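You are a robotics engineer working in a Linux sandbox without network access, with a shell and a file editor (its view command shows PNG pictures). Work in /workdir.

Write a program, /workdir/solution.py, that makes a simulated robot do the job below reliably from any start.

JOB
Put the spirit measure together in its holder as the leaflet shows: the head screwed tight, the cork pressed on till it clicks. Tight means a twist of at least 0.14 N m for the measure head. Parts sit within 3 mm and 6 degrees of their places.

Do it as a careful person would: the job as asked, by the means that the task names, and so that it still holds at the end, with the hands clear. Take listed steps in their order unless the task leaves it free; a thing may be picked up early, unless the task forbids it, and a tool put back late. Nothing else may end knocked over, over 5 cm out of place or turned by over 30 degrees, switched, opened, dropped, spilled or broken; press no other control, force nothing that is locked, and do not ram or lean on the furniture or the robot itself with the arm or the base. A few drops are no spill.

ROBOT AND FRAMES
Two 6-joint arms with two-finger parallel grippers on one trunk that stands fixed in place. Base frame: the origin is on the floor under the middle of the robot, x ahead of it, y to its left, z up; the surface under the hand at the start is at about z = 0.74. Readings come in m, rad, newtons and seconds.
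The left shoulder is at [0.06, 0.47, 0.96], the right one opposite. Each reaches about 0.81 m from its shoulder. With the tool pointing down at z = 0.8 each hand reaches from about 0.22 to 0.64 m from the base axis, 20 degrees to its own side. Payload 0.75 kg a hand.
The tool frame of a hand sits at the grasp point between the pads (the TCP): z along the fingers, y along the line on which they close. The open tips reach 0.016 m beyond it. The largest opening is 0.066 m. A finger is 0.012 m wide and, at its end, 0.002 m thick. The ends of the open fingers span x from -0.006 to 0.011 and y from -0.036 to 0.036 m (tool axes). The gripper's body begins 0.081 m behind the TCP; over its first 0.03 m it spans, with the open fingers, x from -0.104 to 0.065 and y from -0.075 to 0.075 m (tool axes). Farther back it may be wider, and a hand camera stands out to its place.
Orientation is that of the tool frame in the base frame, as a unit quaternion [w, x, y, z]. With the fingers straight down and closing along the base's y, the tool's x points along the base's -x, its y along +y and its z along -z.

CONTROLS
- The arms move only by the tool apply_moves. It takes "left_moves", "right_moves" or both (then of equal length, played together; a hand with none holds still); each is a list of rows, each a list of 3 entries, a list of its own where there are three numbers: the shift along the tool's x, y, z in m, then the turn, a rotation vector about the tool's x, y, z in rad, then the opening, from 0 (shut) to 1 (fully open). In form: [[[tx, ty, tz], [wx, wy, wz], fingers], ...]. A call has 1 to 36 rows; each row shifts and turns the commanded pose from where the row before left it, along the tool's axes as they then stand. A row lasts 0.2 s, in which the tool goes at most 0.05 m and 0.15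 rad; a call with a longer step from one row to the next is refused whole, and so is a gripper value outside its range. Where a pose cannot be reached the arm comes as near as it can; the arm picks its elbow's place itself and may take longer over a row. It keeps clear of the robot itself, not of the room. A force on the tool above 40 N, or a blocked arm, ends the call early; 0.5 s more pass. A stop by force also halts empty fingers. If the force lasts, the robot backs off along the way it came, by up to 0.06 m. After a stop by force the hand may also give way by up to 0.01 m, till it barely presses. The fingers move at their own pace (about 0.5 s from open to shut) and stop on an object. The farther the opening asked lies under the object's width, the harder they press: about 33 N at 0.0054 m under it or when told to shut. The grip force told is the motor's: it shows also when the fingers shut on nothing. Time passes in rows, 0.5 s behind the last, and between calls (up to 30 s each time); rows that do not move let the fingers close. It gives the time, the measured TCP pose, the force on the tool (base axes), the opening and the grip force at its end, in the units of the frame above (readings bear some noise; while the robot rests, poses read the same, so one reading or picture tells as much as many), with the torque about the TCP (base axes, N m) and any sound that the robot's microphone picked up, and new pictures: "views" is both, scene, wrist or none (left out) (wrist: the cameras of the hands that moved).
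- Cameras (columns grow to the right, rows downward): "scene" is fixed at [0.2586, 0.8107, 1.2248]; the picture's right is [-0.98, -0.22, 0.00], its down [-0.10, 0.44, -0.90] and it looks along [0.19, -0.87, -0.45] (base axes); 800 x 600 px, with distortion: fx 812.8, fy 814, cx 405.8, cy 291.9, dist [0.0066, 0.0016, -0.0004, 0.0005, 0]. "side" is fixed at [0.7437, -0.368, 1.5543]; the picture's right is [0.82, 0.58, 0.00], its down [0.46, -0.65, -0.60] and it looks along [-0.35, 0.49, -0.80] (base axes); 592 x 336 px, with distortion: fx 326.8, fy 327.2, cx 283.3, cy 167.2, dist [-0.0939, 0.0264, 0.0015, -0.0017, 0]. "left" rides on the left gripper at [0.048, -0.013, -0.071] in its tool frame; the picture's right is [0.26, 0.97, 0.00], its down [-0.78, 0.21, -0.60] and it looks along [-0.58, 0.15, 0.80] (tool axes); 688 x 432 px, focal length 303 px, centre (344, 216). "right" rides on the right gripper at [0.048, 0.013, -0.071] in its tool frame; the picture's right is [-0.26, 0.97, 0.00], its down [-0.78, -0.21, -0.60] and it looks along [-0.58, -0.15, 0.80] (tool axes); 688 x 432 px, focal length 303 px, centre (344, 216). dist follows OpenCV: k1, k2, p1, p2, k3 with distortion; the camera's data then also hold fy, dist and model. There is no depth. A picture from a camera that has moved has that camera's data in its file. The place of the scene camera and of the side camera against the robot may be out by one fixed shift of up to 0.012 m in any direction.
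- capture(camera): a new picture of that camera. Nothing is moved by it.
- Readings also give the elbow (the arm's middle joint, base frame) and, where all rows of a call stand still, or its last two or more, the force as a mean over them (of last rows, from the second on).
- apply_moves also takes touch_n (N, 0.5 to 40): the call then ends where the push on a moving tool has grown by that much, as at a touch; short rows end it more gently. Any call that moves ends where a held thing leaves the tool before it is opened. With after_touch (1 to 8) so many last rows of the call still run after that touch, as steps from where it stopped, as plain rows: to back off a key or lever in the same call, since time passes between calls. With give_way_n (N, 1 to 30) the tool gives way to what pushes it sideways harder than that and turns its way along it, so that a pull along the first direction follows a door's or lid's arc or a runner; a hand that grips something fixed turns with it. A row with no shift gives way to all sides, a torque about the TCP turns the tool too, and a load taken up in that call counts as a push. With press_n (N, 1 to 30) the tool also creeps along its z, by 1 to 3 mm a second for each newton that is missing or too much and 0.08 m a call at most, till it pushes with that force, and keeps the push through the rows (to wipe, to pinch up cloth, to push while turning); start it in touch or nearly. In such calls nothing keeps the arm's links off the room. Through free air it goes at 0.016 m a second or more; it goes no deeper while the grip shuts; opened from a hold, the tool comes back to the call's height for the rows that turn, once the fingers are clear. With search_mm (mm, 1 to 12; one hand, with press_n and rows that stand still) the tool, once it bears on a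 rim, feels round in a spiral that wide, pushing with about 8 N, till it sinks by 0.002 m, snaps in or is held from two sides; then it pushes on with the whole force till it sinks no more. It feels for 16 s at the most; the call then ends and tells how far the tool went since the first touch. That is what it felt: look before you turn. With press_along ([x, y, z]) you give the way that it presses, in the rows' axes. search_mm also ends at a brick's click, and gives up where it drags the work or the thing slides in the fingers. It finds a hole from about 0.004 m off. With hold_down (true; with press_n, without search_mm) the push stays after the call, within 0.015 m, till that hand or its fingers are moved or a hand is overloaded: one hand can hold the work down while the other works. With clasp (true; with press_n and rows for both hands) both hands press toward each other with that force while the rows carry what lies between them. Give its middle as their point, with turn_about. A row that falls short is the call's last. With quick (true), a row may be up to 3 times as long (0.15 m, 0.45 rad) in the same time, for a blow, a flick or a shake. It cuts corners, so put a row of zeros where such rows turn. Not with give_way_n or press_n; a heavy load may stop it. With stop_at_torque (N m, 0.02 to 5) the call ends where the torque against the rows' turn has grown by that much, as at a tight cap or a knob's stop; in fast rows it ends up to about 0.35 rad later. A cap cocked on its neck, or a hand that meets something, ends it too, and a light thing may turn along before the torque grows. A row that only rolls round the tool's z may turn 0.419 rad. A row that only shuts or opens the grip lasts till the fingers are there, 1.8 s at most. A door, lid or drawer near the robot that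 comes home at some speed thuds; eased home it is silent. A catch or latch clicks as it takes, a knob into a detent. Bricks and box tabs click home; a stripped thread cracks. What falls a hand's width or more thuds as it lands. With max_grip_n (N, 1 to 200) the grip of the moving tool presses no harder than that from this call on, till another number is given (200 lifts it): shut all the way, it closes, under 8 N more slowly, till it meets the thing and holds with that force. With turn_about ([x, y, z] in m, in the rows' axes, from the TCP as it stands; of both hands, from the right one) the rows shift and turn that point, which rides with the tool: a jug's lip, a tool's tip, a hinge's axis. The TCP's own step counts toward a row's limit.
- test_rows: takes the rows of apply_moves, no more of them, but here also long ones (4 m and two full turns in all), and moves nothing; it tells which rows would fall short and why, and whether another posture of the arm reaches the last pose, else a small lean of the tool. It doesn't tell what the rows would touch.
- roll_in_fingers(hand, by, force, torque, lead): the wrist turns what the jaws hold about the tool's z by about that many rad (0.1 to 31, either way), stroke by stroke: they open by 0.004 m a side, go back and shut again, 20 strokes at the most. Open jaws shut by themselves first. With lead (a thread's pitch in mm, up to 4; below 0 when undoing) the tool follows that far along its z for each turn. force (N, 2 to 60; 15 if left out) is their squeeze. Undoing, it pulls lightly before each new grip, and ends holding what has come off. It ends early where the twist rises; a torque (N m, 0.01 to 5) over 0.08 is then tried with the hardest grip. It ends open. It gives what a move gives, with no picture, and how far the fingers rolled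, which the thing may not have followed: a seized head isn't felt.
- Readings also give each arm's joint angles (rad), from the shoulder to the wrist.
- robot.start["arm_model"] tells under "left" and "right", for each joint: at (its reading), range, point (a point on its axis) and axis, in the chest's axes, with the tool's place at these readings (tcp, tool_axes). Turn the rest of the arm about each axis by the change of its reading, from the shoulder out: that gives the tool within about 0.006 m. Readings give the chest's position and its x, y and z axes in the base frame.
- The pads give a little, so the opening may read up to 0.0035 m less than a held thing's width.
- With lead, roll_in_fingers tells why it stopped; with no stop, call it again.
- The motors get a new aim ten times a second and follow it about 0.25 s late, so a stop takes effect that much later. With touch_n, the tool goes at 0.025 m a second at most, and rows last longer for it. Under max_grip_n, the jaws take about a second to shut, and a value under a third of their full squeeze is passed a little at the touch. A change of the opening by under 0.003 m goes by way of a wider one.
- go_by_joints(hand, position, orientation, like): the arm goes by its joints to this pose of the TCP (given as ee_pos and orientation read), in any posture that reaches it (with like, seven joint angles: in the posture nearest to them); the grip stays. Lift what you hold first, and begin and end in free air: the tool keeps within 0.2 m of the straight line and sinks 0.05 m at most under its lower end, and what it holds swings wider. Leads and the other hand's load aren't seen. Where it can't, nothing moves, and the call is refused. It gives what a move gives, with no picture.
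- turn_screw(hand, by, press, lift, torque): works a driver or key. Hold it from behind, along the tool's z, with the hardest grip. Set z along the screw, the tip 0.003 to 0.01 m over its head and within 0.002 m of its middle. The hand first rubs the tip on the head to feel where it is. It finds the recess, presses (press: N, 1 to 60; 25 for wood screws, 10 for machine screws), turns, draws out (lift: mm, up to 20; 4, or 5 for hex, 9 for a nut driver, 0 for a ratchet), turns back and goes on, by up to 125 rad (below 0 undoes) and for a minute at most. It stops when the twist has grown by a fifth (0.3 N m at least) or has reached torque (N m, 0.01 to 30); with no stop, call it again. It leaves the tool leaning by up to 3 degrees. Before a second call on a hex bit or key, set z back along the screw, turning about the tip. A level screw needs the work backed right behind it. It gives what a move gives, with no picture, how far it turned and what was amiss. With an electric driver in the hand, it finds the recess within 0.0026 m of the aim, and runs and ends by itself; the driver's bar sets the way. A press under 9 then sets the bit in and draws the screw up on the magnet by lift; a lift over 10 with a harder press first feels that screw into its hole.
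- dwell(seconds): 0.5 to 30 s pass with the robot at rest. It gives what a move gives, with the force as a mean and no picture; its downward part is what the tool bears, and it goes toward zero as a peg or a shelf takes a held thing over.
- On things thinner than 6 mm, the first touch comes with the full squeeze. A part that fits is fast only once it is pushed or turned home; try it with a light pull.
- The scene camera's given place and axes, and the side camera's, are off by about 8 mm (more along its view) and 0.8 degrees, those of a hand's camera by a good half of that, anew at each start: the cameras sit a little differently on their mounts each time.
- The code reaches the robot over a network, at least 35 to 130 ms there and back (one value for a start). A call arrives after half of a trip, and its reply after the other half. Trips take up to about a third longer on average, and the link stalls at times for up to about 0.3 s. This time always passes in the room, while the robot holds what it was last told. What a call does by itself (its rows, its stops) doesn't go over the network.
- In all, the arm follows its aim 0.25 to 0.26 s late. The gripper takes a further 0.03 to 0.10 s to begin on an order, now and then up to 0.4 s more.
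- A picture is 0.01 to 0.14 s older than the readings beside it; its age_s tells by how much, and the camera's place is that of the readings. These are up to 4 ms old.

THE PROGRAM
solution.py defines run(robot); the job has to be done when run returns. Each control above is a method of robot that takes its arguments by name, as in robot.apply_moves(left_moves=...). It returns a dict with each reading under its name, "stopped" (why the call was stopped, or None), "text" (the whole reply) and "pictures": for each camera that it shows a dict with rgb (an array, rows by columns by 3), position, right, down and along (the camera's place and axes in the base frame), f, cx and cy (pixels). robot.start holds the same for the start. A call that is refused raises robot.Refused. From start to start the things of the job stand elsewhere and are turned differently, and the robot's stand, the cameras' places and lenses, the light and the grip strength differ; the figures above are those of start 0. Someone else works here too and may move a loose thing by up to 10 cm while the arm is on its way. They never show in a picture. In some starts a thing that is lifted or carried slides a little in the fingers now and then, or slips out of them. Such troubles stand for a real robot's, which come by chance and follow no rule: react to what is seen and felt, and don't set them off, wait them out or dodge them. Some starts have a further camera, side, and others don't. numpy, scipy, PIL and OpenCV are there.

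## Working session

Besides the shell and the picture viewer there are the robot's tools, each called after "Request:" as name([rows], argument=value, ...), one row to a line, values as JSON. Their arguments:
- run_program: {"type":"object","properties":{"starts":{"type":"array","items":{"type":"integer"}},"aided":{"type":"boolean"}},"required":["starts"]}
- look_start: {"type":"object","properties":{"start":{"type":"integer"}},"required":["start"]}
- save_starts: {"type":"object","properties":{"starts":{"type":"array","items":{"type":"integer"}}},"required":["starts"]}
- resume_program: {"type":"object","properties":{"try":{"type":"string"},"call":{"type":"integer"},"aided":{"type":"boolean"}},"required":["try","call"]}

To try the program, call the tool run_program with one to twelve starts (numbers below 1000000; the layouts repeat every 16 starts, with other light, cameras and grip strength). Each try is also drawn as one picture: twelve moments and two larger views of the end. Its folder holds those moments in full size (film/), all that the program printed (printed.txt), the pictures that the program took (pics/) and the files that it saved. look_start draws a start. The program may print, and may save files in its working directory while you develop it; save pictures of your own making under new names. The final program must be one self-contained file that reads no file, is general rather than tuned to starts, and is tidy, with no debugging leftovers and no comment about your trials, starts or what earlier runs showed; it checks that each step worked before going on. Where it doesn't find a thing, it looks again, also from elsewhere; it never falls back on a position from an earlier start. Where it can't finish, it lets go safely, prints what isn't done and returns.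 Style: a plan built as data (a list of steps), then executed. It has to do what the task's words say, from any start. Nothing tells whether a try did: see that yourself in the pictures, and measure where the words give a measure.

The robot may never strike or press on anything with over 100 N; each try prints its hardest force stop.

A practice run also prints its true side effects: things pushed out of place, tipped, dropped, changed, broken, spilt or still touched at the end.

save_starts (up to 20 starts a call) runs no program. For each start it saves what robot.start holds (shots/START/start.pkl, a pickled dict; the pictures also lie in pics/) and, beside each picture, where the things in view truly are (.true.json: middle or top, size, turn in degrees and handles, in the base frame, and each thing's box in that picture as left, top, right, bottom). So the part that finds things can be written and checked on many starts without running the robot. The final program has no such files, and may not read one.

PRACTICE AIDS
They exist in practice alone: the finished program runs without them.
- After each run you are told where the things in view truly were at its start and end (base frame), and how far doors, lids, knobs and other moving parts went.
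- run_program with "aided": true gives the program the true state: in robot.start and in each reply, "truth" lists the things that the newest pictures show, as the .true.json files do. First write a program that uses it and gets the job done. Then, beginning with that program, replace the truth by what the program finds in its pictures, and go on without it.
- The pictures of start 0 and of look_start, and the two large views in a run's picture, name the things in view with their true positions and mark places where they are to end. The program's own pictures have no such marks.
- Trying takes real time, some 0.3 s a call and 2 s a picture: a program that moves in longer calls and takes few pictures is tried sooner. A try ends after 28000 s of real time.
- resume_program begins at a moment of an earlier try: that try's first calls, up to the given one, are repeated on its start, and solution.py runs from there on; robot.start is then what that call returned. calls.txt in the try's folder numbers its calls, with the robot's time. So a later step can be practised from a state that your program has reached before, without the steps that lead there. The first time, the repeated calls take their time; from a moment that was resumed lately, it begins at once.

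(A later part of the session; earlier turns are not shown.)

```bash
cd /workdir; cat dev/tail6.py; cat src/85_actions*
```

```text
RESET=np.array([6,28,14,12,12,12])*1e-3
def land(self,tool,point,within,run_in):
    end,top=self.joints_for(tool),self.joints_for(shifted(tool,UP*run_in))
    way=np.sign(end-top); last=forward(end+DROOP+way*BACKLASH)
    aims=[forward(top+DROOP-way*RESET)]*2+[shifted(last,UP*run_in*k/4) for k in (4,3,2,1,0)]
    offset=UP*0.0; out=[]
    for attempt in range(7):
        self.send([shifted(aim,offset) for aim in aims],free=False)
        miss=apply(tool,point)-apply(self.tool,point); out.append('%.1f,%.1f,%.1f'%tuple(-miss*1e3))
        if norm(miss[:2])<within*(1+attempt/10) and abs(miss[2])<2*MM: break
        offset=offset+miss*(1 if attempt==0 else 0.8)
    log('  land',' '.join(out),'rot',rotation_vector(self.tool[:3,:3]@tool[:3,:3].T)*1e3)
def run(robot):
    robot=rec.Recorder(robot); cell=Cell(robot); l,r=cell.arms
    np.set_printoptions(precision=1,suppress=True,linewidth=220,formatter={'float':lambda v:'%5.1f'%v})
    cell.park(l); a=r; point=np.array([0.003,0,0.02])
    for tilt,xy,turn in ((0.73,(0.48,0.08),0.2),(0.3,(0.46,-0.1),0.2),(0.6,(0.5,-0.03),-0.7),(0.35,(0.44,0.04),0.6),(0.73,(0.45,-0.08),0.9),(0.2,(0.5,-0.02),-0.3)):
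        tool=pose(pointing(bearing(np.r_[xy,0]-a.shoulder)+turn,tilt),(*xy,0.90)); goal=a.joints_for(shifted(tool,UP*.015))
        a.follow([a.q+(goal-a.q)*k/10 for k in range(1,11)]); log('posture',a.q)
        for rep,run_in in enumerate((0.008,0.008,0.014)):
            t=shifted(tool,np.array([1.3,-0.7,0])*MM*rep); land(a,t,point,0.45*MM,run_in); out=[]
            for k in range(7):
                a.send([shifted(a.aim,-UP*2*MM)],free=False); out.append('%.1f,%.1f,%.1f'%tuple((apply(a.tool,point)-apply(t,point))*1e3))
            log('     down',' '.join(out))
# ---------------------------------------------------------------- taking and putting

# Where to try after meeting a rim: millimetres along and across the fingers, and the turn in radians.
TRIES = [(0, 0, 0), (0, 0, 0), (1, 0, 0.04), (-1, 0, -0.04), (0, 0.7, -0.04), (0, -0.7, 0.04), (0, 0, 0)]


def take(cell, part, choice):
    """Go up to a part along the fingers, grip it and lift it."""
    arm, name, pads = choice.arm, part.name, pad_point(part)
    cell.park(arm.partner)
    cell.travel(arm, arm.joints_for(backed(cell.places[name] @ choice.grasp, BACK_OFF)), jaws_for(part))
    sight_up(cell, arm, name)
    arm.follow([arm.joints_for(backed(cell.places[name] @ choice.grasp, back)) for back in (0.056, 0.042, 0.03)])
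    sight_up(cell, arm, name)
    tool = cell.places[name] @ choice.grasp
    arrived = arm.creep(apply(tool, pads), pads, tool[:3, 2], 0.9 * MM)
    if arrived:
        held = inverse(arm.tool) @ cell.places[name]
        arm.grip(0, part.squeeze)
    log("  grip", name, arrived, arm.width, arm.reply[arm.side + "_grip_force"])  #D
    if not arrived or abs(arm.width - part.width * MM) > 0.003:
        withdraw(arm, part)
        raise Lost(name, cell.places[name][:3, 3])
    arm.load, arm.load_width = name, arm.width
    arm.held = shifted(held, [0, -apply(held, UP * part.grip * MM)[1], 0])
    del cell.places[name]
    arm.slide(arm.tool[:3, 3] + UP * 0.035, TCP)


def withdraw(arm, part):
    """Open the hand and draw it back along the fingers."""
    arm.release(jaws_for(part))
    arm.slide(backed(arm.tool, BACK_OFF)[:3, 3], TCP, 0.012)


def square_tool(cell, arm, part, stay):
    """The tool's pose that has the held part square on its seat, turned as suits the arm; it would rather stay as it is."""
    seat = seat_of(cell, part)
    seen = seat[:3, :3].T @ (arm.tool @ arm.held)[:3, :3]
    now = np.arctan2(seen[1, 0] - seen[0, 1], seen[0, 0] + seen[1, 1])
    turns = np.array([0, np.pi]) if part.name == "body" else now + HEADINGS
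    tools = [seat @ pose(about_z(turn)) @ inverse(arm.held) for turn in turns]
    rise = (part.clear - part.release) * MM + HOVER
    costs = np.array([strain(cell, arm, part, shifted(tool, UP * part.release * MM), rise, cell.built + ["table"], 0.6)
                      for tool in tools]) + stay * (np.abs(wrap(turns - now)) > 0.1)
    if not np.isfinite(costs.min()):
        raise BadGrip(f"the {part.name} sits badly in the hand")
    return tools[costs.argmin()]


def height_of(cell, arm, part):
    """How far the held part is above its seat."""
    return (arm.tool @ arm.held - seat_of(cell, part))[2, 3]


def lift_to(cell, arm, part, height):
    """Raise the held part straight up to a height over its seat."""
    for _ in range(12):
        rest = height - height_of(cell, arm, part)
        if rest < 0.002:
            return
        arm.slide(apply(arm.tool, arm.held[:3, 3]) + UP * min(rest, 0.012), arm.held[:3, 3], 0.004)


def carry(cell, arm, part, stay):
    """Bring the held part to hang clear over its seat, and the other hand to watch it."""
    tool = shifted(square_tool(cell, arm, part, stay), UP * (part.clear * MM + HOVER))
    cell.travel(arm, arm.joints_for(tool))
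    watch(cell, arm, part.name, tool @ arm.held)
    measure_load(cell, arm)


def line_up(cell, arm, part, height, turn):
    """Hold the part square over its seat, at some height and with a slight turn."""
    for k in range(6):
        tool = turned(square_tool(cell, arm, part, 2.0), UP * turn, seat_of(cell, part)[:3, 3])
        tool = shifted(tool, UP * height)
        distance, angle = apart(arm.tool, tool)
        askew = rotation_vector(tool[:3, :3] @ arm.tool[:3, :3].T)
        if distance < 0.005 and abs(askew[2]) < 0.01 and norm(askew[:2]) < 0.025:
            break
        if angle > 0.4:
            lift_to(cell, arm, part, part.clear * MM + HOVER)
            carry(cell, arm, part, 2.0)
        else:
            arm.follow([arm.joints_for(between(arm.tool, tool, share)) for share in (0.5, 1)])
            if angle > 0.06:
                measure_load(cell, arm, 0.004, 0.12, 0.6)
    log("  line_up", k, askew.round(3), "tilt", round(np.arccos(-arm.tool[2, 2]), 2))  #D


def let_down(cell, arm, part, centre):
    """Lower the held part over a centre, until it is where it is let go or bears on something with a few newtons."""
    end, before, waited = arm.held[:3, 3], np.inf, 0
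    arm.slide(apply(arm.tool, end) - UP * MM, end)
    slack = arm.aim[2, 3] - height_of(cell, arm, part)
    trace = []  #D
    for _ in range(60):
        height, miss = height_of(cell, arm, part), (centre - apply(arm.tool, end)) * (1, 1, 0)
        above, inside = height > (part.mouth + 1.5) * MM, height < (part.mouth - 3) * MM
        if above and height < before - 0.3 * MM:
            before, slack = height, arm.aim[2, 3] - height
        spare = (0.013 if above else 0.008) - (slack + height - arm.aim[2, 3])
        trace.append(np.r_[-miss[:2], height, slack + height - arm.aim[2, 3]] * 1e3)  #D
        waited = waited + 1 if spare < MM else 0
        if height < (part.release + 1.5) * MM or waited > 4:
            break
        step = 2.2 if inside else 1.2 if norm(miss) < 0.7 * MM else 0.5
        if inside:
            miss *= max(0, 1 - 0.8 * MM / (norm(miss) + 1e-9))
        elif waited:
            miss += about_z(1.6 * waited)[:, 0] * MM
        arm.send([shifted(arm.aim, 0.7 * miss - UP * np.clip(spare, 0, step * MM))], free=False)
    log("  down", len(trace), " ".join("%.1f,%.1f,%.0f,%.0f" % tuple(t) for t in trace[::len(trace) // 7 + 1] + trace[-1:]))  #D


def is_in(cell, arm, part):
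    """Whether the held part is seen to have gone past the rim, and not to have given way in the fingers."""
    depth, lean = (8, 0.3) if part.name == "seal" else (3, 0.15)
    if height_of(cell, arm, part) > (part.mouth - depth - 1) * MM:
        return False
    shown = measure_load(cell, arm, 0.006, 0.3, 0.3) or part.name == "spring"
    return shown and height_of(cell, arm, part) < (part.mouth - depth) * MM and lean_of(arm.tool @ arm.held) < lean


def insert(cell, arm, part):
    """Put the held part in, down to where it is let go. Where it meets the rim, lift it and try a little to the side."""
    seat, near, blocked = seat_of(cell, part)[:3, 3], (part.mouth + 9) * MM, 0
    for attempt, (along, across, turn) in enumerate(TRIES):
        height = near if attempt and not blocked else part.clear * MM + HOVER
        line_up(cell, arm, part, height, turn * (part.name == "body"))
        centre = seat + (along * np.cross(arm.tool[:3, 1], UP) + across * arm.tool[:3, 1]) * MM
        if height_of(cell, arm, part) < near + 0.004 or arm.creep(centre + UP * near, arm.held[:3, 3], -UP, 1.2 * MM):
            measure_load(cell, arm, 0.004, 0.12, 0.6)
            arm.creep(centre + UP * (part.mouth + 5) * MM, arm.held[:3, 3], -UP, 0.7 * MM)
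            let_down(cell, arm, part, centre)
            done = is_in(cell, arm, part)
            log("  in", done, np.round((arm.tool @ arm.held - seat_of(cell, part))[:3, 3] * 1e3, 1), "axis", (arm.tool @ arm.held)[:2, 2].round(2), "t", arm.reply["time"])  #D
            if done:
                return
        else:
            blocked += 1
        lift_to(cell, arm, part, max(near, height_of(cell, arm, part) + 0.005))
        measure_load(cell, arm, trust=0.6)
        if blocked > 1:
            break
    raise BadGrip(f"the {part.name} does not go in")


def put_down(cell, arm):
    """Stand the held part on a free place of the table, or lay it there if the hand cannot hold it upright."""
    part, here = PARTS[arm.load], arm.tool[:3, 3]
    spots = [standing(*spot) for spot in lattice(np.arange(0.32, 0.58, 0.04), span(0.32, 0.04))]
    spots.sort(key=lambda spot: 0.1 * norm(spot[:3, 3] - here) - min(0.08, cell.distance(spot[None, :3, 3] + UP * 0.02, ["table"])))
    for held in (arm.held, inverse(grasp_of(part, 0, 0.3))):
        tools = [spot @ pose(about_z(turn)) @ inverse(held) for spot in spots[:12] for turn in HEADINGS[::2]]
        costs = [strain(cell, arm, part, tool, 0.03, ["table"], 0.6) for tool in tools]
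        if min(costs) < np.inf:
            break
    tool = tools[np.argmin(costs)]
    lowest = min(apply(tool @ arm.held, cloud)[:, 2].min() for cloud in SHAPES[part.name].clouds)
    tool = shifted(tool, UP * max(0, TABLE - lowest))
    cell.travel(arm, arm.joints_for(shifted(tool, UP * 0.035)))
    arm.follow([arm.joints_for(shifted(tool, UP * height)) for height in (0.025, 0.015)])
    arm.creep(apply(tool, arm.held[:3, 3]) - UP * 1.5 * MM, arm.held[:3, 3], -UP, 0.002)
    place = arm.tool @ arm.held
    log("PUT DOWN", part.name, place[:3, 3], place[:2, 2])  #D
    cell.places[part.name] = standing(*place[:2, 3], bearing(place[:3, 0]))
    withdraw(arm, part)


def persist(cell, attempt, failure):
    """Repeat an attempt until it succeeds, looking for any part that gets lost on the way."""
    for _ in range(5):
        try:
            if attempt():
                return
        except Lost as lost:
            log("LOST", lost.name)  #D
            recover(cell, lost.name, lost.near)
    raise Trouble(failure)


def set_aside(cell, part):
    """Move a part to a free place."""
    choice = choose(cell, part, None)
    if not choice:
        raise Trouble(f"the {part.name} cannot be reached")
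    take(cell, part, choice)
    put_down(cell, choice.arm)


def clear_holder(cell):
    """Set aside whatever stands too near the holder."""
    def attempt():
        for part in PARTS.values():
            if part.name != "body" and hemmed_in(cell, part):
                set_aside(cell, part)
        return True

    persist(cell, attempt, "the holder cannot be cleared")


def is_seated(cell, part, frame):
    off = (frame - seat_of(cell, part))[:3, 3]
    return norm(off[:2]) < 0.004 and off[2] < part.proud * MM and lean_of(frame) < 0.2


def bring(cell, part):
    """Take a part from where it is and put it in, down to where it is let go. Gives the arm, or None if it isn't there yet."""
    choice = choose(cell, part, seat_of(cell, part))
    if not choice:
        set_aside(cell, part)
        return None
    arm = choice.arm
    log("FIT", part.name, arm.side, round(choice.cost, 2), "tilt", round(np.arccos(-choice.grasp[2, 2]), 2), "t", arm.reply["time"])  #D
    take(cell, part, choice)
    try:
        if over_holder(cell, arm.tool @ arm.held):
            lift_to(cell, arm, part, part.clear * MM + HOVER)
        carry(cell, arm, part, 0.0)
        insert(cell, arm, part)
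    except BadGrip as trouble:
        log("BAD GRIP", trouble)  #D
        lift_to(cell, arm, part, part.clear * MM + HOVER)
        put_down(cell, arm)
        return None
    except Lost:
        log("SLIPPED")  #D
        if not over_holder(cell, arm.tool @ arm.held):
            raise
    return arm


def let_go(cell, arm, part):
    """Let go of a part at the assembly, and see where it comes to rest. True if it sits in its place."""
    seat, cell.places[part.name] = seat_of(cell, part), arm.tool @ arm.held
    flipped = seat[:3, 0] @ cell.places[part.name][:3, 0] < 0
    sunk = part.name == "spring" and height_of(cell, arm, part) < (part.mouth - 2) * MM
    withdraw(arm, part)
    frame = measure_seated(cell, part)
    for _ in range(2):
        if frame is None and not sunk:
            watch(cell, arm, part.name, shifted(seat, UP * 0.01))
            frame = measure_seated(cell, part)
    log("SEATED", None if frame is None else (np.round((frame - seat)[:3, 3] * 1e3, 1), round(lean_of(frame), 2)))  #D
    if frame is not None and not is_seated(cell, part, frame):
        cell.places[part.name] = frame
        return False
    if frame is None and part.name != "spring":
        raise Lost(part.name, seat[:3, 3])
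    if frame is None and not sunk and find_again(cell, part.name, seat[:3, 3]):
        return False
    cell.places[part.name] = seat @ pose(about_z(np.pi * flipped))
    return True


def fit_part(cell, part):
    """Put a part in its place, over again until it is seen to sit there; the spring sinks out of sight."""
    def attempt():
        arm = bring(cell, part)
        return arm is not None and let_go(cell, arm, part)

    persist(cell, attempt, f"the {part.name} does not stay in its place")
    cell.built.append(part.name)
```

```bash
cd /workdir; cat src/50_cell* src/60_find* src/75_survey*
```

```text
# ---------------------------------------------------------------- the work cell

PLATFORM_FRONT, PLATFORM_TOP = 0.19, 0.84
TALLEST = 0.1
NEAREST_LEAFLET = 0.6
LEAFLET_NORMAL = unit(np.array([-265.0, 0, 193.0]))
ARM_GAP = 0.045


def standing(x, y, yaw=0.0, height=0.0):
    return pose(about_z(yaw), (x, y, TABLE + height))


class Cell:
    """The two arms, what is known to stand where, and moves that keep clear of it all."""

    def __init__(self, robot):
        self.robot = robot
        self.arms = left, right = [Arm(robot, side) for side in SIDES]
        left.partner, right.partner = right, left
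        self.places = {}
        self.built = ["holder"]
        self.surveyed = False
        self.random = np.random.default_rng(0)

    def picture(self, camera, shot=None):
        reply = {} if shot else self.robot.capture(camera=camera)
        picture = Picture(shot or reply["pictures"][camera])
        for arm in self.arms:
            arm.heard += str(reply.get("heard", ""))
            q = arm.q
            if arm.side == camera:
                picture.arm, q = arm, backward(shifted(picture.pose @ inverse(arm.mount), -arm.shoulder))
            picture.postures[arm] = q, arm.width
        return picture.update()

    def distance(self, points, ignore=()):
        """How near points come to the furniture and to the things on it."""
        x, _, z = points.T
        nearest = np.maximum(x - PLATFORM_FRONT, z - PLATFORM_TOP).min()
        if "table" not in ignore:
            nearest = min(nearest, z.min() - TABLE - (0 if self.surveyed else TALLEST))
        if not self.surveyed:
            nearest = min(nearest, ((points - (NEAREST_LEAFLET, 0, TABLE)) @ LEAFLET_NORMAL).min())
        for name, frame in self.places.items():
            if name == "leaflet":
                local = apply(inverse(frame), points)
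                gaps = np.c_[local @ LEAFLET_NORMAL, np.abs(local[:, 1]) - 0.215, local[:, 2] - 0.27]
                nearest = min(nearest, gaps.max(1).min())
            elif name not in ignore:
                near = points[np.linalg.norm(points - frame[:3, 3], axis=1) < nearest + 0.11]
                if len(near):
                    nearest = min(nearest, SHAPES[name].distance(apply(inverse(frame), near)).min())
        return float(nearest)

    def hand_points(self, arm, tool):
        return apply(tool, hand_cloud(arm.side, round(max(arm.width, arm.jaws) / MM)))

    def arm_points(self, arm, q):
        tool = arm.tool_at(q)
        points = [self.hand_points(arm, tool), limb_hulls(arm, q)[:, 4:].reshape(-1, 3)]
        return np.vstack(points + ([apply(tool @ arm.held, cloud) for cloud in SHAPES[arm.load].clouds] if arm.load else []))

    def room(self, arm, q, partner):
        """The clearance of a whole arm and its load; `partner` is a tree of the other arm's points."""
        points = self.arm_points(arm, q)
        return min(self.distance(points), partner.query(points, distance_upper_bound=0.15)[0].min() - ARM_GAP)

    def partner_tree(self, arm):
        return cKDTree(self.arm_points(arm.partner, arm.partner.q))

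    def home(self, arm):
        sign = np.sign(arm.shoulder[1])
        return arm.joints_for(pose(pointing(-0.3 * sign, 0.3), (0.36, 0.45 * sign, 1.02)))

    def routes(self, arm, goal):
        """Ways to joint angles, each a list of stations, the plain ones first."""
        def raised(q, by):
            return np.clip(arm.joints_for(shifted(arm.tool_at(q), by)), LOWEST, HIGHEST)

        yield [goal]
        for height in (0.04, 0.08, 0.13):
            ends = [raised(q, UP * height) for q in (arm.q, goal)]
            yield from ([ends[1], goal], [ends[0], goal], ends + [goal])
        for _ in range(60):
            ends = [raised(q, self.random.uniform((-0.05, -0.04, 0), (0.02, 0.04, 0.12))) for q in (arm.q, goal)]
            middle = (ends[0] + ends[1]) / 2
            yield [ends[0], middle + self.random.uniform() * (self.home(arm) - middle), ends[1], goal]

    def path(self, arm, goal):
        """Joint angles along a way that is clear, the more so the farther it is from its ends."""
        partner = self.partner_tree(arm)
        ends = [(arm.tool_at(q)[:3, 3], self.room(arm, q, partner)) for q in (arm.q, goal)]

        def clear(q):
            here = arm.tool_at(q)[:3, 3]
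            needed = min([0.03] + [room - 3 * MM + 0.15 * norm(here - end) for end, room in ends])
            return self.room(arm, q, partner) > needed

        for stations in self.routes(arm, goal):
            path = []
            for a, b in zip([arm.q] + stations, stations):
                distance, angle = apart(forward(a), forward(b))
                count = int(max(distance / 0.033, angle / 0.12, np.abs(b - a).max() / 0.12)) + 1
                path += [a + (b - a) * (k + 1) / count for k in range(count)]
            if all(clear((a + b) / 2) and clear(b) for a, b in zip([arm.q] + path, path)):
                return path
        return None

    def travel(self, arm, goal, jaws=None):
        """Take an arm to joint angles, sending the other one home if it is in the way."""
        arm.jaws = arm.jaws if jaws is None else jaws
        for _ in range(3):
            path = self.room(arm, goal, self.partner_tree(arm)) > 0 and self.path(arm, goal)
            if not path:
                self.park(arm.partner)
                path = self.path(arm, goal)
            if not path:
                raise Trouble(f"the {arm.side} arm finds no clear way")
            if arm.follow(path) and apart(arm.tool, arm.tool_at(goal))[0] < 0.01:
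                return
        raise Trouble(f"the {arm.side} arm does not get where it should")

    def park(self, arm):
        if np.abs(arm.q - self.home(arm)).max() > 0.1:
            arm.follow(self.path(arm, self.home(arm)) or [arm.q])

    def viewpoints(self, arm, target, distances, count=150, tilts=(0, 1.0), spread=0.0):
        """Joint angles with room to spare at which the camera has a point in view, clear of the fingers."""
        camera, partner = arm.camera_in_tool(), self.partner_tree(arm)
        for _ in range(count):
            ray = unit(np.array([spread * self.random.uniform(-1, 1), -0.36, 1]))
            turn = pointing(bearing(target - arm.shoulder) + self.random.uniform(-1.5, 1.5), self.random.uniform(*tilts))
            turn = turn @ about_z(spread * self.random.uniform(-2, 2))
            q = arm.joints_for(pose(turn, target - turn @ apply(camera, ray * self.random.uniform(*distances))))
            if leeway(q) > 0.03 and self.room(arm, q, partner) > 0.03:
                yield q
# ---------------------------------------------------------------- finding things

TINT_AXES = np.array([[1 / 3, 1, -0.5], [1 / 3, 0, 1], [1 / 3, -1, -0.5]])


def sight_of(picture, name, frame, others=None):
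    """A thing as a picture should show it, partly hidden by the `others` in front of it."""
    to_camera, eye = inverse(picture.pose), picture.pose[:3, 3]
    ray = unit(frame[:3, 3] - eye)
    near = [(SHAPES[other], to_camera @ place) for other, place in (others or {}).items()
            if other != name and other in RADIUS and norm(place[:3, 3] - eye - ray * (ray @ (place[:3, 3] - eye))) < 0.14]
    return Sight(picture, SHAPES[name], to_camera @ frame, near)


def tint_match(name, frame, shifts, picture):
    """How well the colours at a thing's place suit it, from 0 to 1, for many shifts."""
    if name not in TINTS:
        return 1.0
    (radius, height), tint, spread = TINTS[name]
    probes = apply(frame, np.array([about_z(k * np.pi / 3) @ (radius, 0, height) for k in range(6)]) * MM)
    colours = sample(picture.image, picture.pixels(apply(inverse(picture.pose), shifts[:, None] + probes)))
    return np.exp(-0.5 * (((np.log(colours + 4) @ TINT_AXES - tint) / spread) ** 2).sum(2)).mean(1)


def scan(name, frame, shifts, pictures, blur, others=None):
    """How well a thing agrees with the pictures at each of many small shifts from a pose."""
    total, count = np.zeros(len(shifts)), 20
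    some = frame[:3, 3] + shifts[::len(shifts) // 12 + 1]
    for picture in pictures:
        if name == "leaflet" or picture.shows(apply(inverse(picture.pose), some)).any():
            sight = sight_of(picture, name, frame, others).trace(2.5 * blur, True)
            if len(sight.points):
                agreement, points = sight.match(shifts @ picture.pose[:3, :3], blur)
                weight = min(1, 40 / len(sight.points))
                total += weight * agreement * (0.3 + 0.7 * tint_match(name, frame, shifts, picture))
                count += weight * points
    return total / count


def peaks(candidates, count, spacing):
    """The best of (score, pose) pairs that lie well apart."""
    best = []
    for score, frame in sorted(candidates, key=lambda pair: -pair[0]):
        if len(best) < count and all(norm(frame[:3, 3] - other[:3, 3]) > spacing for other in best):
            best.append(frame)
    return best


def sweep(name, frames, reach, step, pictures, blur, others=None):
    """The best level shift from each of some poses, as (score, pose) pairs."""
    shifts = lattice(span(reach, step), span(reach, step), [0])
    scores = [scan(name, frame, shifts, pictures, blur, others) for frame in frames]
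    return [(score.max(), shifted(frame, shifts[score.argmax()])) for score, frame in zip(scores, frames)]


def refine(name, frame, pictures, sigma, reaches, others=None):
    """Fit a thing's pose, starting from a guess; sigma is along and about its own axes.

    Gives the pose, its information matrix and the tally of its outline.
    """
    x, information, tally = fit(lambda x: [sight_of(p, name, frame @ twist(x), others) for p in pictures], sigma, reaches)
    return frame @ twist(x), information, tally


def ground(places, name, points):
    """How high above the table a thing would stand at some points; not a number where there is no room for it."""
    heights = np.zeros(len(points))
    for other, place in places.items():
        local = apply(inverse(place), points)
        x, y = np.abs(local[:, :2].T)
        if other == name:
            continue
        if other == "leaflet":
            heights[(local[:, 0] > 0) & (y < 0.21)] = np.nan
        elif other in RADIUS:
            level = points * (1, 1, 0) + UP * middle(other, place)[2]
            heights[SHAPES[other].distance(apply(inverse(place), level)) < min(RADIUS.get(name, 0) - 0.004, 0.008)] = np.nan
        else:
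            length, width, _, top = SHAPES[other].solids[0]
            on_peg = (other == "board") & (np.hypot(wrap(x, PEG_SPACING), y) < 0.012) & (x < length)
            heights[(x < length + 0.004) & (y < width + 0.004)] += 0.008 if name in RADIUS else np.nan
            heights[on_peg] += PEG_HEIGHT - top if name == "seal" else np.nan
    return heights


def middle(name, frame):
    return frame[:3, 3] + frame[:3, 2] * HEIGHT.get(name, 0) / 2


def silhouettes(places):
    """Convex pieces that cover the leaflet and the parts."""
    hulls = [apply(frame, cloud) for name, frame in places.items() if name in RADIUS for cloud in SHAPES[name].clouds]
    if "leaflet" in places:
        for u, v in lattice(np.arange(4), np.arange(-3, 3)):
            hulls.append(apply(places["leaflet"], lattice([u, u + 1], [v, v + 1]) @ [[48.3, 0, 66.3], [0, 70, 0]] * MM))
    return hulls


def freedom(name):
    """How far a fit may shift and turn a thing that stands somewhere."""
    return [0.005] * 3 + [0.01, 0.01, 1e-4 if name in RADIUS and name != "body" else 0.1]


def judge(name, frame, pictures, places):
    """Fit a thing in each picture that shows it well. Gives (picture, pose, information, share) for each."""
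    verdicts = []
    for picture in pictures:
        sight = sight_of(picture, name, frame, places).trace()
        whole = len(sight_of(picture, name, frame).trace(everywhere=True).points)
        if len(sight.points) > max(12, whole * (0.55 if name in RADIUS else 0.25)):
            start = sweep(name, [frame], 0.004, 0.001, [picture], 1.5, places)[0][1]
            fitted, information, tally = refine(name, start, [picture], freedom(name), [4, 3, 2, 2], places)
            tint = np.mean(tint_match(name, fitted, np.zeros((1, 3)), picture))
            verdicts.append((picture, fitted, information, share(tally) * min(1, 0.5 + tint)))
    return verdicts


def upright_rests(name):
    turns = {"leaflet": span(0.36, 0.06), "board": np.arange(15) * np.pi / 15, "body": np.arange(4) * np.pi / 4}
    return [pose(about_z(turn)) for turn in turns.get(name, [0])]


def search(name, rests, centres, pictures, places):
    """The score and the pose of the likeliest place within 0.05 of some centres, for a thing that rests in one of some ways."""
    others = {other: frame for other, frame in places.items() if other != name}
    views = [picture.masked(silhouettes(others)) for picture in pictures]
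    step = {"leaflet": 0.007, "board": 0.007, "body": 0.004, "head": 0.004, "seal": 0.004}.get(name, 0.0025)
    levels, shifts = {}, lattice(span(0.05, step), span(0.05, step), [0])
    for centre in centres:
        shifts[:, 2] = ground(others, name, shifts + (*centre, 0))
        for level in np.unique(shifts[np.isfinite(shifts[:, 2]), 2]):
            free = shifts[shifts[:, 2] == level]
            for rest in rests:
                frame = standing(*centre) @ rest
                scores = scan(name, frame, free, views, max(2.0, step / 0.002))
                levels.setdefault(level, []).append((scores.max(), shifted(frame, free[scores.argmax()])))
    best = []
    for frame in [frame for level, found in levels.items() for frame in peaks(found, 2 if level else 6, 0.02)]:
        turns = span(0.8, 0.1) if name == "body" else span(0.12, 0.03) if name not in RADIUS else [0]
        frames = [pose(about_z(turn) @ frame[:3, :3], frame[:3, 3]) for turn in turns]
        frame = max(sweep(name, frames, 0.008, 0.002, views, 2.0), key=lambda pair: pair[0])[1]
        verdicts = judge(name, frame, pictures, others)
        best.append((sum(verdict[3] for verdict in verdicts) / (len(verdicts) + 0.3), frame))
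    return max(best, key=lambda pair: pair[0], default=(0, None))
# ---------------------------------------------------------------- looking round

SEARCH_ORDER = ("leaflet", "board", "seal", "cork", "head", "plunger", "chamber", "body", "spring")
TILES = lattice(np.arange(0.3, 0.75, 0.1), np.arange(-0.45, 0.5, 0.1))
LEAFLET_TILES = lattice([0.62, 0.72], span(0.3, 0.1))
FOUND = 0.3


def view_quality(picture, camera, spots):
    """How well a camera at some pose, as hampered as in the picture, would show some spots."""
    seen = apply(inverse(camera), spots)
    shown = picture.shows(seen) & picture.shows(seen + 0.025 * camera[2, :3])
    return shown * np.clip((0.6 - np.linalg.norm(seen, axis=1)) / 0.25, 0, 1)


def look_around(cell, tiles, pictures, most):
    """Take up to so many more pictures with each hand, until all the tiles have been seen well."""
    spots = (tiles[:, None] + lattice([-0.025, 0.025], [-0.025, 0.025])).reshape(-1, 2)
    spots = np.c_[spots, np.full(len(spots), TABLE)]
    coverage = sum((view_quality(picture, picture.pose, spots) for picture in pictures), np.zeros(len(spots)))
    for arm in sorted(cell.arms, key=lambda arm: norm(arm.tool[:2, 3] - tiles.mean(0))):
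        own = (spots[:, 1] * np.sign(arm.shoulder[1]) > -0.05) | (len(tiles) < len(TILES))
        for _ in range(most):
            wanted = own * np.clip(2.5 - coverage, 0, None) ** 2
            if wanted.mean() < 0.15:
                break
            cell.park(arm.partner)
            targets = spots[cell.random.choice(len(spots), 12, p=wanted / wanted.sum())]
            options = [q for target in targets for q in cell.viewpoints(arm, target, (0.22, 0.38), 25, (-0.3, 0.7))]
            q = max(options, default=None,
                    key=lambda q: wanted @ view_quality(arm.view, arm.camera_at(q), spots) / (6 + np.abs(q - arm.q).max()))
            if q is not None:
                cell.travel(arm, q, OPENING)
                pictures = pictures + [cell.picture(arm.side)]
                coverage += view_quality(pictures[-1], pictures[-1].pose, spots)
    return pictures


def survey(cell):
    """Calibrate the arms and find everything on the table."""
    calibration = Calibration(cell)
    calibration.run()
    for arm in cell.arms:
        arm.view = calibration.views_of(arm)[-1]
    pictures, doubtful = look_around(cell, TILES, [], 5), {}
    for name in SEARCH_ORDER:
        tiles = LEAFLET_TILES if name == "leaflet" else TILES
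        score, frame = search(name, upright_rests(name), tiles, pictures, cell.places)
        log("search", name, score)  #D
        if score > FOUND:
            cell.places[name] = frame
        elif name in RADIUS:
            doubtful[name] = None if frame is None else frame[:3, 3]
    for name in cell.places:
        if name != "leaflet":
            calibration.add_landmark(name, pictures)
    calibration.solve()
    cell.surveyed = True
    for name, near in doubtful.items():
        recover(cell, name, near)


def rests(name):
    """The ways in which a part can rest on the table, by kind."""
    lying = {"body": (0.009, 0.3), "spring": (0.0057, 0), "plunger": (0.0058, 0), "chamber": (0.021, 0), "cork": (0.0125, 0)}
    kinds = [upright_rests(name)]
    if name in lying:
        height, lean = lying[name]
        flat = pose(about_y(np.pi / 2 - lean), UP * height) @ pose(None, -UP * HEIGHT[name] / 2 * (lean == 0))
        kinds.append([pose(about_z(turn)) @ flat for turn in np.arange(18) * np.pi / 9])
    return kinds


def find_again(cell, name, near):
    """Look for a part that isn't where it was thought to be: round that place first, then all over the table."""
    cell.places.pop(name, None)
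    around = [] if near is None else [near[:2] + lattice(span(0.1, 0.1), span(0.1, 0.1))]
    for tiles in around + [TILES, TILES]:
        cell.surveyed = False
        try:
            pictures = look_around(cell, tiles, [], 3 if len(tiles) < len(TILES) else 5)
        finally:
            cell.surveyed = True
        results = [search(name, kind, tiles, pictures, cell.places) for kind in rests(name)]
        score, frame = max(results, key=lambda pair: pair[0])
        log("find again", name, [r[0] for r in results], None if frame is None else frame[:3, 2:].T)  #D
        if score > FOUND:
            cell.places[name] = frame
            return True
    return False


def recover(cell, name, near):
    if not find_again(cell, name, near):
        raise Trouble(f"the {name} is not to be seen")
```

```bash
cd /workdir; cat src/80_plan* src/82_watch*
```

```text
# ---------------------------------------------------------------- choosing grips

@dataclass(frozen=True)
class Part:
    """How a part is held and put in; in millimetres and newtons, and heights are those of its lower end."""
    name: str
    grip: float      # how far up the part the fingers take it
    depth: float     # how far beyond the TCP they touch it
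    width: float     # what the jaws then read
    squeeze: float
    base: str        # what it goes on
    seat: float      # where it ends, above that base
    release: float   # above the seat: where it is let go,
    mouth: float     # where the fit gets close,
    clear: float     # where it is clear of everything,
    proud: float     # and how high it may be seen to stand when it is in


PAD = 3.0
TILTS = np.arange(0.1, 1.25, 0.125)
HEADINGS = np.arange(36) * np.pi / 18
HOVER = 0.010
BACK_OFF = 0.07


@dataclass
class Choice:
    """An arm, and its tool's pose in the part's frame."""
    cost: float
    arm: Arm
    grasp: np.ndarray


def pad_point(part):
    return np.array([PAD, 0, part.depth]) * MM


def grasp_of(part, heading, tilt):
    turn = pointing(heading, tilt)
    return pose(turn, UP * part.grip * MM - turn @ pad_point(part))


def jaws_for(part):
    return min(OPENING, (part.width + 22) * MM)


def backed(tool, by):
    return shifted(tool, -by * tool[:3, 2])


def strain(cell, arm, part, tool, rise, ignore, caution=1.0):
    """The cost of working at a tool pose that is left upward and backward; the finger ends may near what is ignored."""
    poses = [tool, shifted(tool, UP * rise), backed(tool, BACK_OFF)]
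    slack = min(leeway(arm.joints_for(one)) for one in poses)
    if slack < 0.2 * caution - 0.18:
        return np.inf
    cloud = hand_cloud(arm.side, round(jaws_for(part) / MM))
    ends = cloud[:, 2] > -0.012
    room = cell.distance(apply(tool, cloud[ends]), ignore) + 0.004
    room = min(room, apply(tool, cloud[ends])[:, 2].min() - TABLE + 0.008)
    for one in (tool, shifted(tool, UP * 0.03), backed(tool, 0.035), backed(tool, BACK_OFF)):
        room = min(room, cell.distance(apply(one, cloud[~ends]), [part.name]))
    if room < 0.006 * caution:
        return np.inf
    askew = wrap(bearing(-tool[:3, 0] + tool[:3, 2]) - bearing(tool[:3, 3] - arm.shoulder))
    return np.exp(-slack / 0.1) + 2 * np.exp(-room / 0.008) + 0.05 * askew ** 2 + 2 * tool[2, 1] ** 2


def over_holder(cell, frame):
    return norm((frame - cell.places["holder"])[:2, 3]) < 0.045


def best_choice(cell, part, seat, caution):
    """The best way to take a part from where it is to a seat, or without one just to lift it; None if there is no way."""
    place, best = cell.places[part.name], None
    under = [part.name, "table"] + ["board"] * (part.name == "seal") + cell.built * over_holder(cell, place)
    release = shifted(place, UP * 0.02) if seat is None else shifted(seat, UP * part.release * MM)
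    rise = 0.0 if seat is None else (part.clear - part.release) * MM + HOVER + 0.005
    for arm, tilt in [(arm, tilt) for arm in cell.arms for tilt in TILTS]:
        headings = HEADINGS if place[2, 2] > 0.45 else [bearing(place[2, :3]) + np.pi]
        grasps = [grasp_of(part, heading, tilt) for heading in headings]
        taking = np.array([strain(cell, arm, part, place @ grasp, 0.04, under, caution) for grasp in grasps])
        if taking.min() < np.inf:
            putting = np.array([strain(cell, arm, part, release @ grasp_of(part, heading, tilt), rise,
                                       cell.built + [part.name, "table"], caution) for heading in HEADINGS])
            costs = taking[:, None] + putting + 0.5 * (tilt - 0.3) ** 2
            if part.name == "body" and seat is not None:
                costs[np.abs(wrap(HEADINGS - np.array(headings)[:, None], np.pi)) > 0.09] = np.inf
            if costs.min() < (best.cost if best else np.inf):
                best = Choice(costs.min(), arm, grasps[costs.min(1).argmin()])
    return best


def choose(cell, part, seat):
    """The best choice there is, if need be with less room to spare."""
    for caution in (1.0, 0.6, 0.3):
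        choice = best_choice(cell, part, seat, caution)
        if choice:
            return choice
    return None


def hemmed_in(cell, part):
    """Whether a part stands in the holder's way, or will be hard to get at once the parts before it are in."""
    if norm((cell.places[part.name] - cell.places["holder"])[:2, 3]) > 0.12:
        return False
    later = copy.copy(cell)
    later.places, later.built = dict(cell.places), list(cell.built)
    for earlier in itertools.takewhile(lambda other: other is not part, PARTS.values()):
        later.places[earlier.name] = seat_of(later, earlier)
        later.built.append(earlier.name)
    return over_holder(cell, cell.places[part.name]) or not best_choice(later, part, seat_of(later, part), 1.0)


def seat_of(cell, part):
    return cell.places[part.base] @ pose(None, UP * part.seat * MM)
# ---------------------------------------------------------------- watching the work

NUDGE = [0.001] * 3 + [0.004] * 3
SWAY = [0.0005, 0.0005, 0.0002, 0.004, 0.004, 0.004]
SHOWN = 0.3
CLOSE_UP = {"spring": "coil"}
SPIN = {"spring": 0.3}
PHASES = {"body": (0, -0.15, 0.15, -0.3, 0.3), "spring": (0, 2.1, 4.2)}
SIZE_DOUBT = 0.02
HANGING = {"seal": (0.25, 0.5, 0.75, 1.0), "spring": (0.25,), "chamber": (0.12,), "body": (0.12,)}


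def turned(frame, turn, centre=None):
    """A pose turned by a rotation vector in the room's axes, about a point or else about its own origin."""
    centre = frame[:3, 3] if centre is None else centre
    return pose(rotation(turn) @ frame[:3, :3], centre + rotation(turn) @ (frame[:3, 3] - centre))


def lean_of(frame):
    return float(np.arccos(np.clip(frame[2, 2], -1, 1)))


def sight_up(cell, arm, name):
    """Correct a loose part's place by a picture from the hand that is about to take it."""
    picture, frame = cell.picture(arm.side), cell.places[name]
    keep("sight_up", cell, name=name, pictures=[picture])  #D
    turns = span(0.15, 0.05) if lean_of(frame) > 1.2 else [0]
    frames = [turned(frame, UP * turn) for turn in turns]

    def fitted(start):
        def moved(x):
            return shifted(turned(start, UP * x[3]), x[:3])

        x, _, tally = fit(lambda x: [sight_of(picture, name, moved(x), cell.places)],
                          [0.002, 0.002, 0.0007, 0.05 if len(turns) > 1 else 1e-4], [5, 4, 3, 2])
        return share(tally) * min(1, 0.5 + np.mean(tint_match(name, moved(x), np.zeros((1, 3)), picture))), moved(x)

    starts = [max(sweep(name, frames, within, 0.001, [picture], 2.0, cell.places), key=lambda pair: pair[0])[1]
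              for within in (0, 0.002, 0.005, 0.012)]
    score, place = max(map(fitted, starts), key=lambda pair: pair[0])
    log("  sight", name, round(score, 2), np.round((place - frame)[:3, 3] * 1e3, 1))  #D
    if score < SHOWN:
        raise Lost(name, frame[:3, 3])
    cell.places[name] = place


def lined_up(picture, anchors, others):
    """The picture, with its camera shifted so that the anchors show where they are known to be."""
    shifts = lattice(span(0.003, 0.0005), span(0.003, 0.0005), [0])
    agreement = np.zeros(len(shifts))
    for name, frame in anchors.items():
        sight = sight_of(picture, name, frame, others).trace()
        agreement += sight.match(shifts, 1.5)[0] if len(sight.points) else 0
    best = shifts[np.argmax(agreement * (1 - 0.1 * (shifts ** 2).sum(1) / 0.003 ** 2))]
    return picture.moved(picture.pose @ pose(None, -best))


def steadied(pictures, built, solid):
    """The pictures, with their cameras so placed that the assembly shows where it is known to be.

    Each camera may be slightly off, and the body may have moved in the holder, which counts as a move of them all.
    """
    anchors = {name: frame for name, frame in built.items() if name in ("holder", "body", "head")}
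    pictures = [lined_up(picture, anchors, solid) for picture in pictures]
    foot = built.get("body", built["holder"])

    def views(x, swayed):
        sway = foot @ twist(x[:6] * swayed) @ inverse(foot)
        return [picture.moved(sway @ shifted(turned(picture.pose, nudge[3:], foot[:3, 3] + UP * 0.07), nudge[:3]))
                for picture, nudge in zip(pictures, x[6:].reshape(-1, 6))]

    def sights(x):
        return [sight_of(view, name, frame, solid) for name, frame in anchors.items() for view in views(x, name != "holder")]

    x, _, tally = fit(sights, SWAY + NUDGE * len(pictures), [4, 3, 2, 2])
    keep("anchors", None, sights=sights(x))  #D
    log("  anchors", " ".join("%d/%d" % tuple(t) for t in tally), end="")  #D
    return views(x, True)


def observe(cell, name, guesses, shifts, pictures):
    """The pose of a part at the assembly, and how well it shows; it is near one of some guesses, likeliest the first."""
    keep("observe", cell, name=name, guesses=guesses, shifts=shifts, pictures=pictures)  #D
    built = {other: cell.places[other] for other in cell.built if other != name}
    solid = {other: frame for other, frame in built.items() if other != "spring"}
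    pictures = steadied(pictures, built, {**solid, name: guesses[0]})
    shape = CLOSE_UP.get(name, name)

    def oddness(frame, shift):
        lean = np.arccos(min(1, frame[:3, 2] @ guesses[0][:3, 2]))
        spin = abs(rotation_vector(guesses[0][:3, :3].T @ frame[:3, :3])[2]) * (name == "body")
        return 8 * np.minimum(np.linalg.norm(shift, axis=-1), 0.008) + 0.15 * min(0.4, lean) + 0.4 * spin

    def fitted(start):
        def frame_at(x):
            return shifted(turned(start, start[:3, :3] @ x[3:6], middle(name, start)), x[:3])

        def sights(x):
            frame = frame_at(x)
            return [sight_of(view, shape, shifted(frame, (middle(name, start) - view.pose[:3, 3]) * nearer), solid)
                    for view, nearer in zip(pictures, x[6:])]

        sigma = [0.002] * 3 + [0.03, 0.03, SPIN.get(name, 1e-4)] + [SIZE_DOUBT] * len(pictures)
        x, _, tally = fit(sights, sigma, [3, 2, 2, 2] if shape == name else [2, 1.5, 1.5])
        weights = np.minimum(tally[:, 1], 40) + 1e-9
        score = weights @ [share(one) for one in tally] / weights.sum()
        return score - oddness(frame_at(x), frame_at(x)[:3, 3] - guesses[0][:3, 3]), score, frame_at(x), tally, sights(x), x

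    scores = np.array([scan(shape, guess, shifts, pictures, 1.5, solid) - oddness(guess, shifts) for guess in guesses])
    order = np.unravel_index(np.argsort(-scores, None)[:300], scores.shape)
    starts = peaks([(scores[i, j], shifted(guesses[i], shifts[j])) for i, j in zip(*order)], 4, 0.002)
    _, score, frame, tally, sights, x = max(map(fitted, starts + guesses[:1]), key=lambda result: result[0])
    keep("overlay", cell, name=name, sights=sights)  #D
    log(" |", name, round(score, 2), " ".join("%d/%d" % tuple(t) for t in tally), "moved", np.round((frame - guesses[0])[:3, 3] * 1e3, 1), "axis", frame[:2, 2].round(2), "size", (x[6:] * 100).round(1))  #D
    return frame, score


def watch(cell, arm, name, frame):
    """Take the other hand to where its camera sees a part from the side, across this hand's line of sight."""
    observer, target = arm.partner, frame[:3, 3] + frame[:3, 2] * HEIGHT[name] / 4
    across = unit(np.cross(target - arm.camera_at(arm.q)[:3, 3], UP))

    def promise(q):
        ray = target - observer.camera_at(q)[:3, 3]
        return (across @ unit(ray * (1, 1, 0.5))) ** 4 / (ray @ ray)

    def worth(q):
        view = copy.copy(observer.view)
        view.cover, view.postures = view.cover.copy(), {arm: (arm.q, arm.width), observer: (q, OPENING)}
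        view.update()
        built = {other: cell.places[other] for other in cell.built}
        sights = [sight_of(view, other, place, {**built, name: frame}).trace()
                  for other, place in ((name, frame), (PARTS[name].base, built[PARTS[name].base]))]
        return promise(q) * np.prod([np.sqrt(np.abs(sight.normals[:, 0]).sum() + 1) for sight in sights])

    options = sorted(cell.viewpoints(observer, target, (0.16, 0.33), 600, (0.3, 1.3)), key=promise)[-25:]
    if not options:
        raise Trouble(f"the {observer.side} hand cannot watch the {name}")
    cell.travel(observer, max(options, key=worth), OPENING)
    log("  watch", len(options), np.round(observer.camera_at(observer.q)[:3, 3] - target, 2), "own", np.round(arm.camera_at(arm.q)[:3, 3] - target, 2))  #D


def phases(name, frames):
    """Guesses for a part's pose, each at the turns about its axis that would show."""
    return [frame @ pose(about_z(turn)) for frame in frames for turn in PHASES.get(name, [0])]


def measure_load(cell, arm, slid=0.008, leant=0.3, trust=1.0):
    """See how the part sits in the hand, at the assembly; it may have slid and leant that far.

    A small change, which may be noise, is taken over only as far as it is trusted.
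    """
    pictures = [cell.picture(side) for side in (arm.side, arm.partner.side)]
    tool, name = arm.tool_at(pictures[0].q), arm.load
    before, pads = tool @ arm.held, apply(tool, pad_point(PARTS[name]))
    guesses = [turned(before, tool[:3, 1] * lean, pads) for lean in sorted(span(leant, 0.06), key=abs)]
    shifts = lattice(span(slid, 0.001), span(0.002, 0.001), span(slid, 0.001)) @ tool[:3, :3].T
    frame, score = observe(cell, name, phases(name, guesses), shifts, pictures)
    audit(cell, name, frame, cell.robot.last)  #D
    if score > SHOWN:
        same = apart(before, frame)[0] < 0.0025 and before[:3, 2] @ frame[:3, 2] > np.cos(0.07)
        arm.held = inverse(tool) @ (between(before, frame, trust) if same else frame)
    return score > SHOWN


def measure_seated(cell, part):
    """See how a part that was let go sits in the assembly, or hangs on its rim; None if it doesn't show there."""
    seat, pictures = seat_of(cell, part), [cell.picture(side) for side in SIDES]
    square = pose(cell.places[part.name][:3, :3] if part.name == "body" else seat[:3, :3], seat[:3, 3])
    heights = np.arange(30 if part.name == "spring" else -10, part.mouth + 3) * MM
    results = [observe(cell, part.name, phases(part.name, [square]), lattice(span(0.002, 0.001), span(0.002, 0.001), heights), pictures)]
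    if part.name in HANGING and (results[0][1] < 0.45 or part.name == "seal"):
        top = shifted(seat, UP * (part.mouth - 2) * MM)
        guesses = [turned(top, about_z(way)[:, 0] * lean) for lean in HANGING[part.name] for way in HEADINGS[::2]]
        results.append(observe(cell, part.name, [top] + guesses, lattice(*[span(0.006, 0.0012)] * 3), pictures))
    frame, score = max(results, key=lambda result: result[1])
    audit(cell, part.name, frame, cell.robot.last)  #D
    return frame if score > SHOWN else None
```

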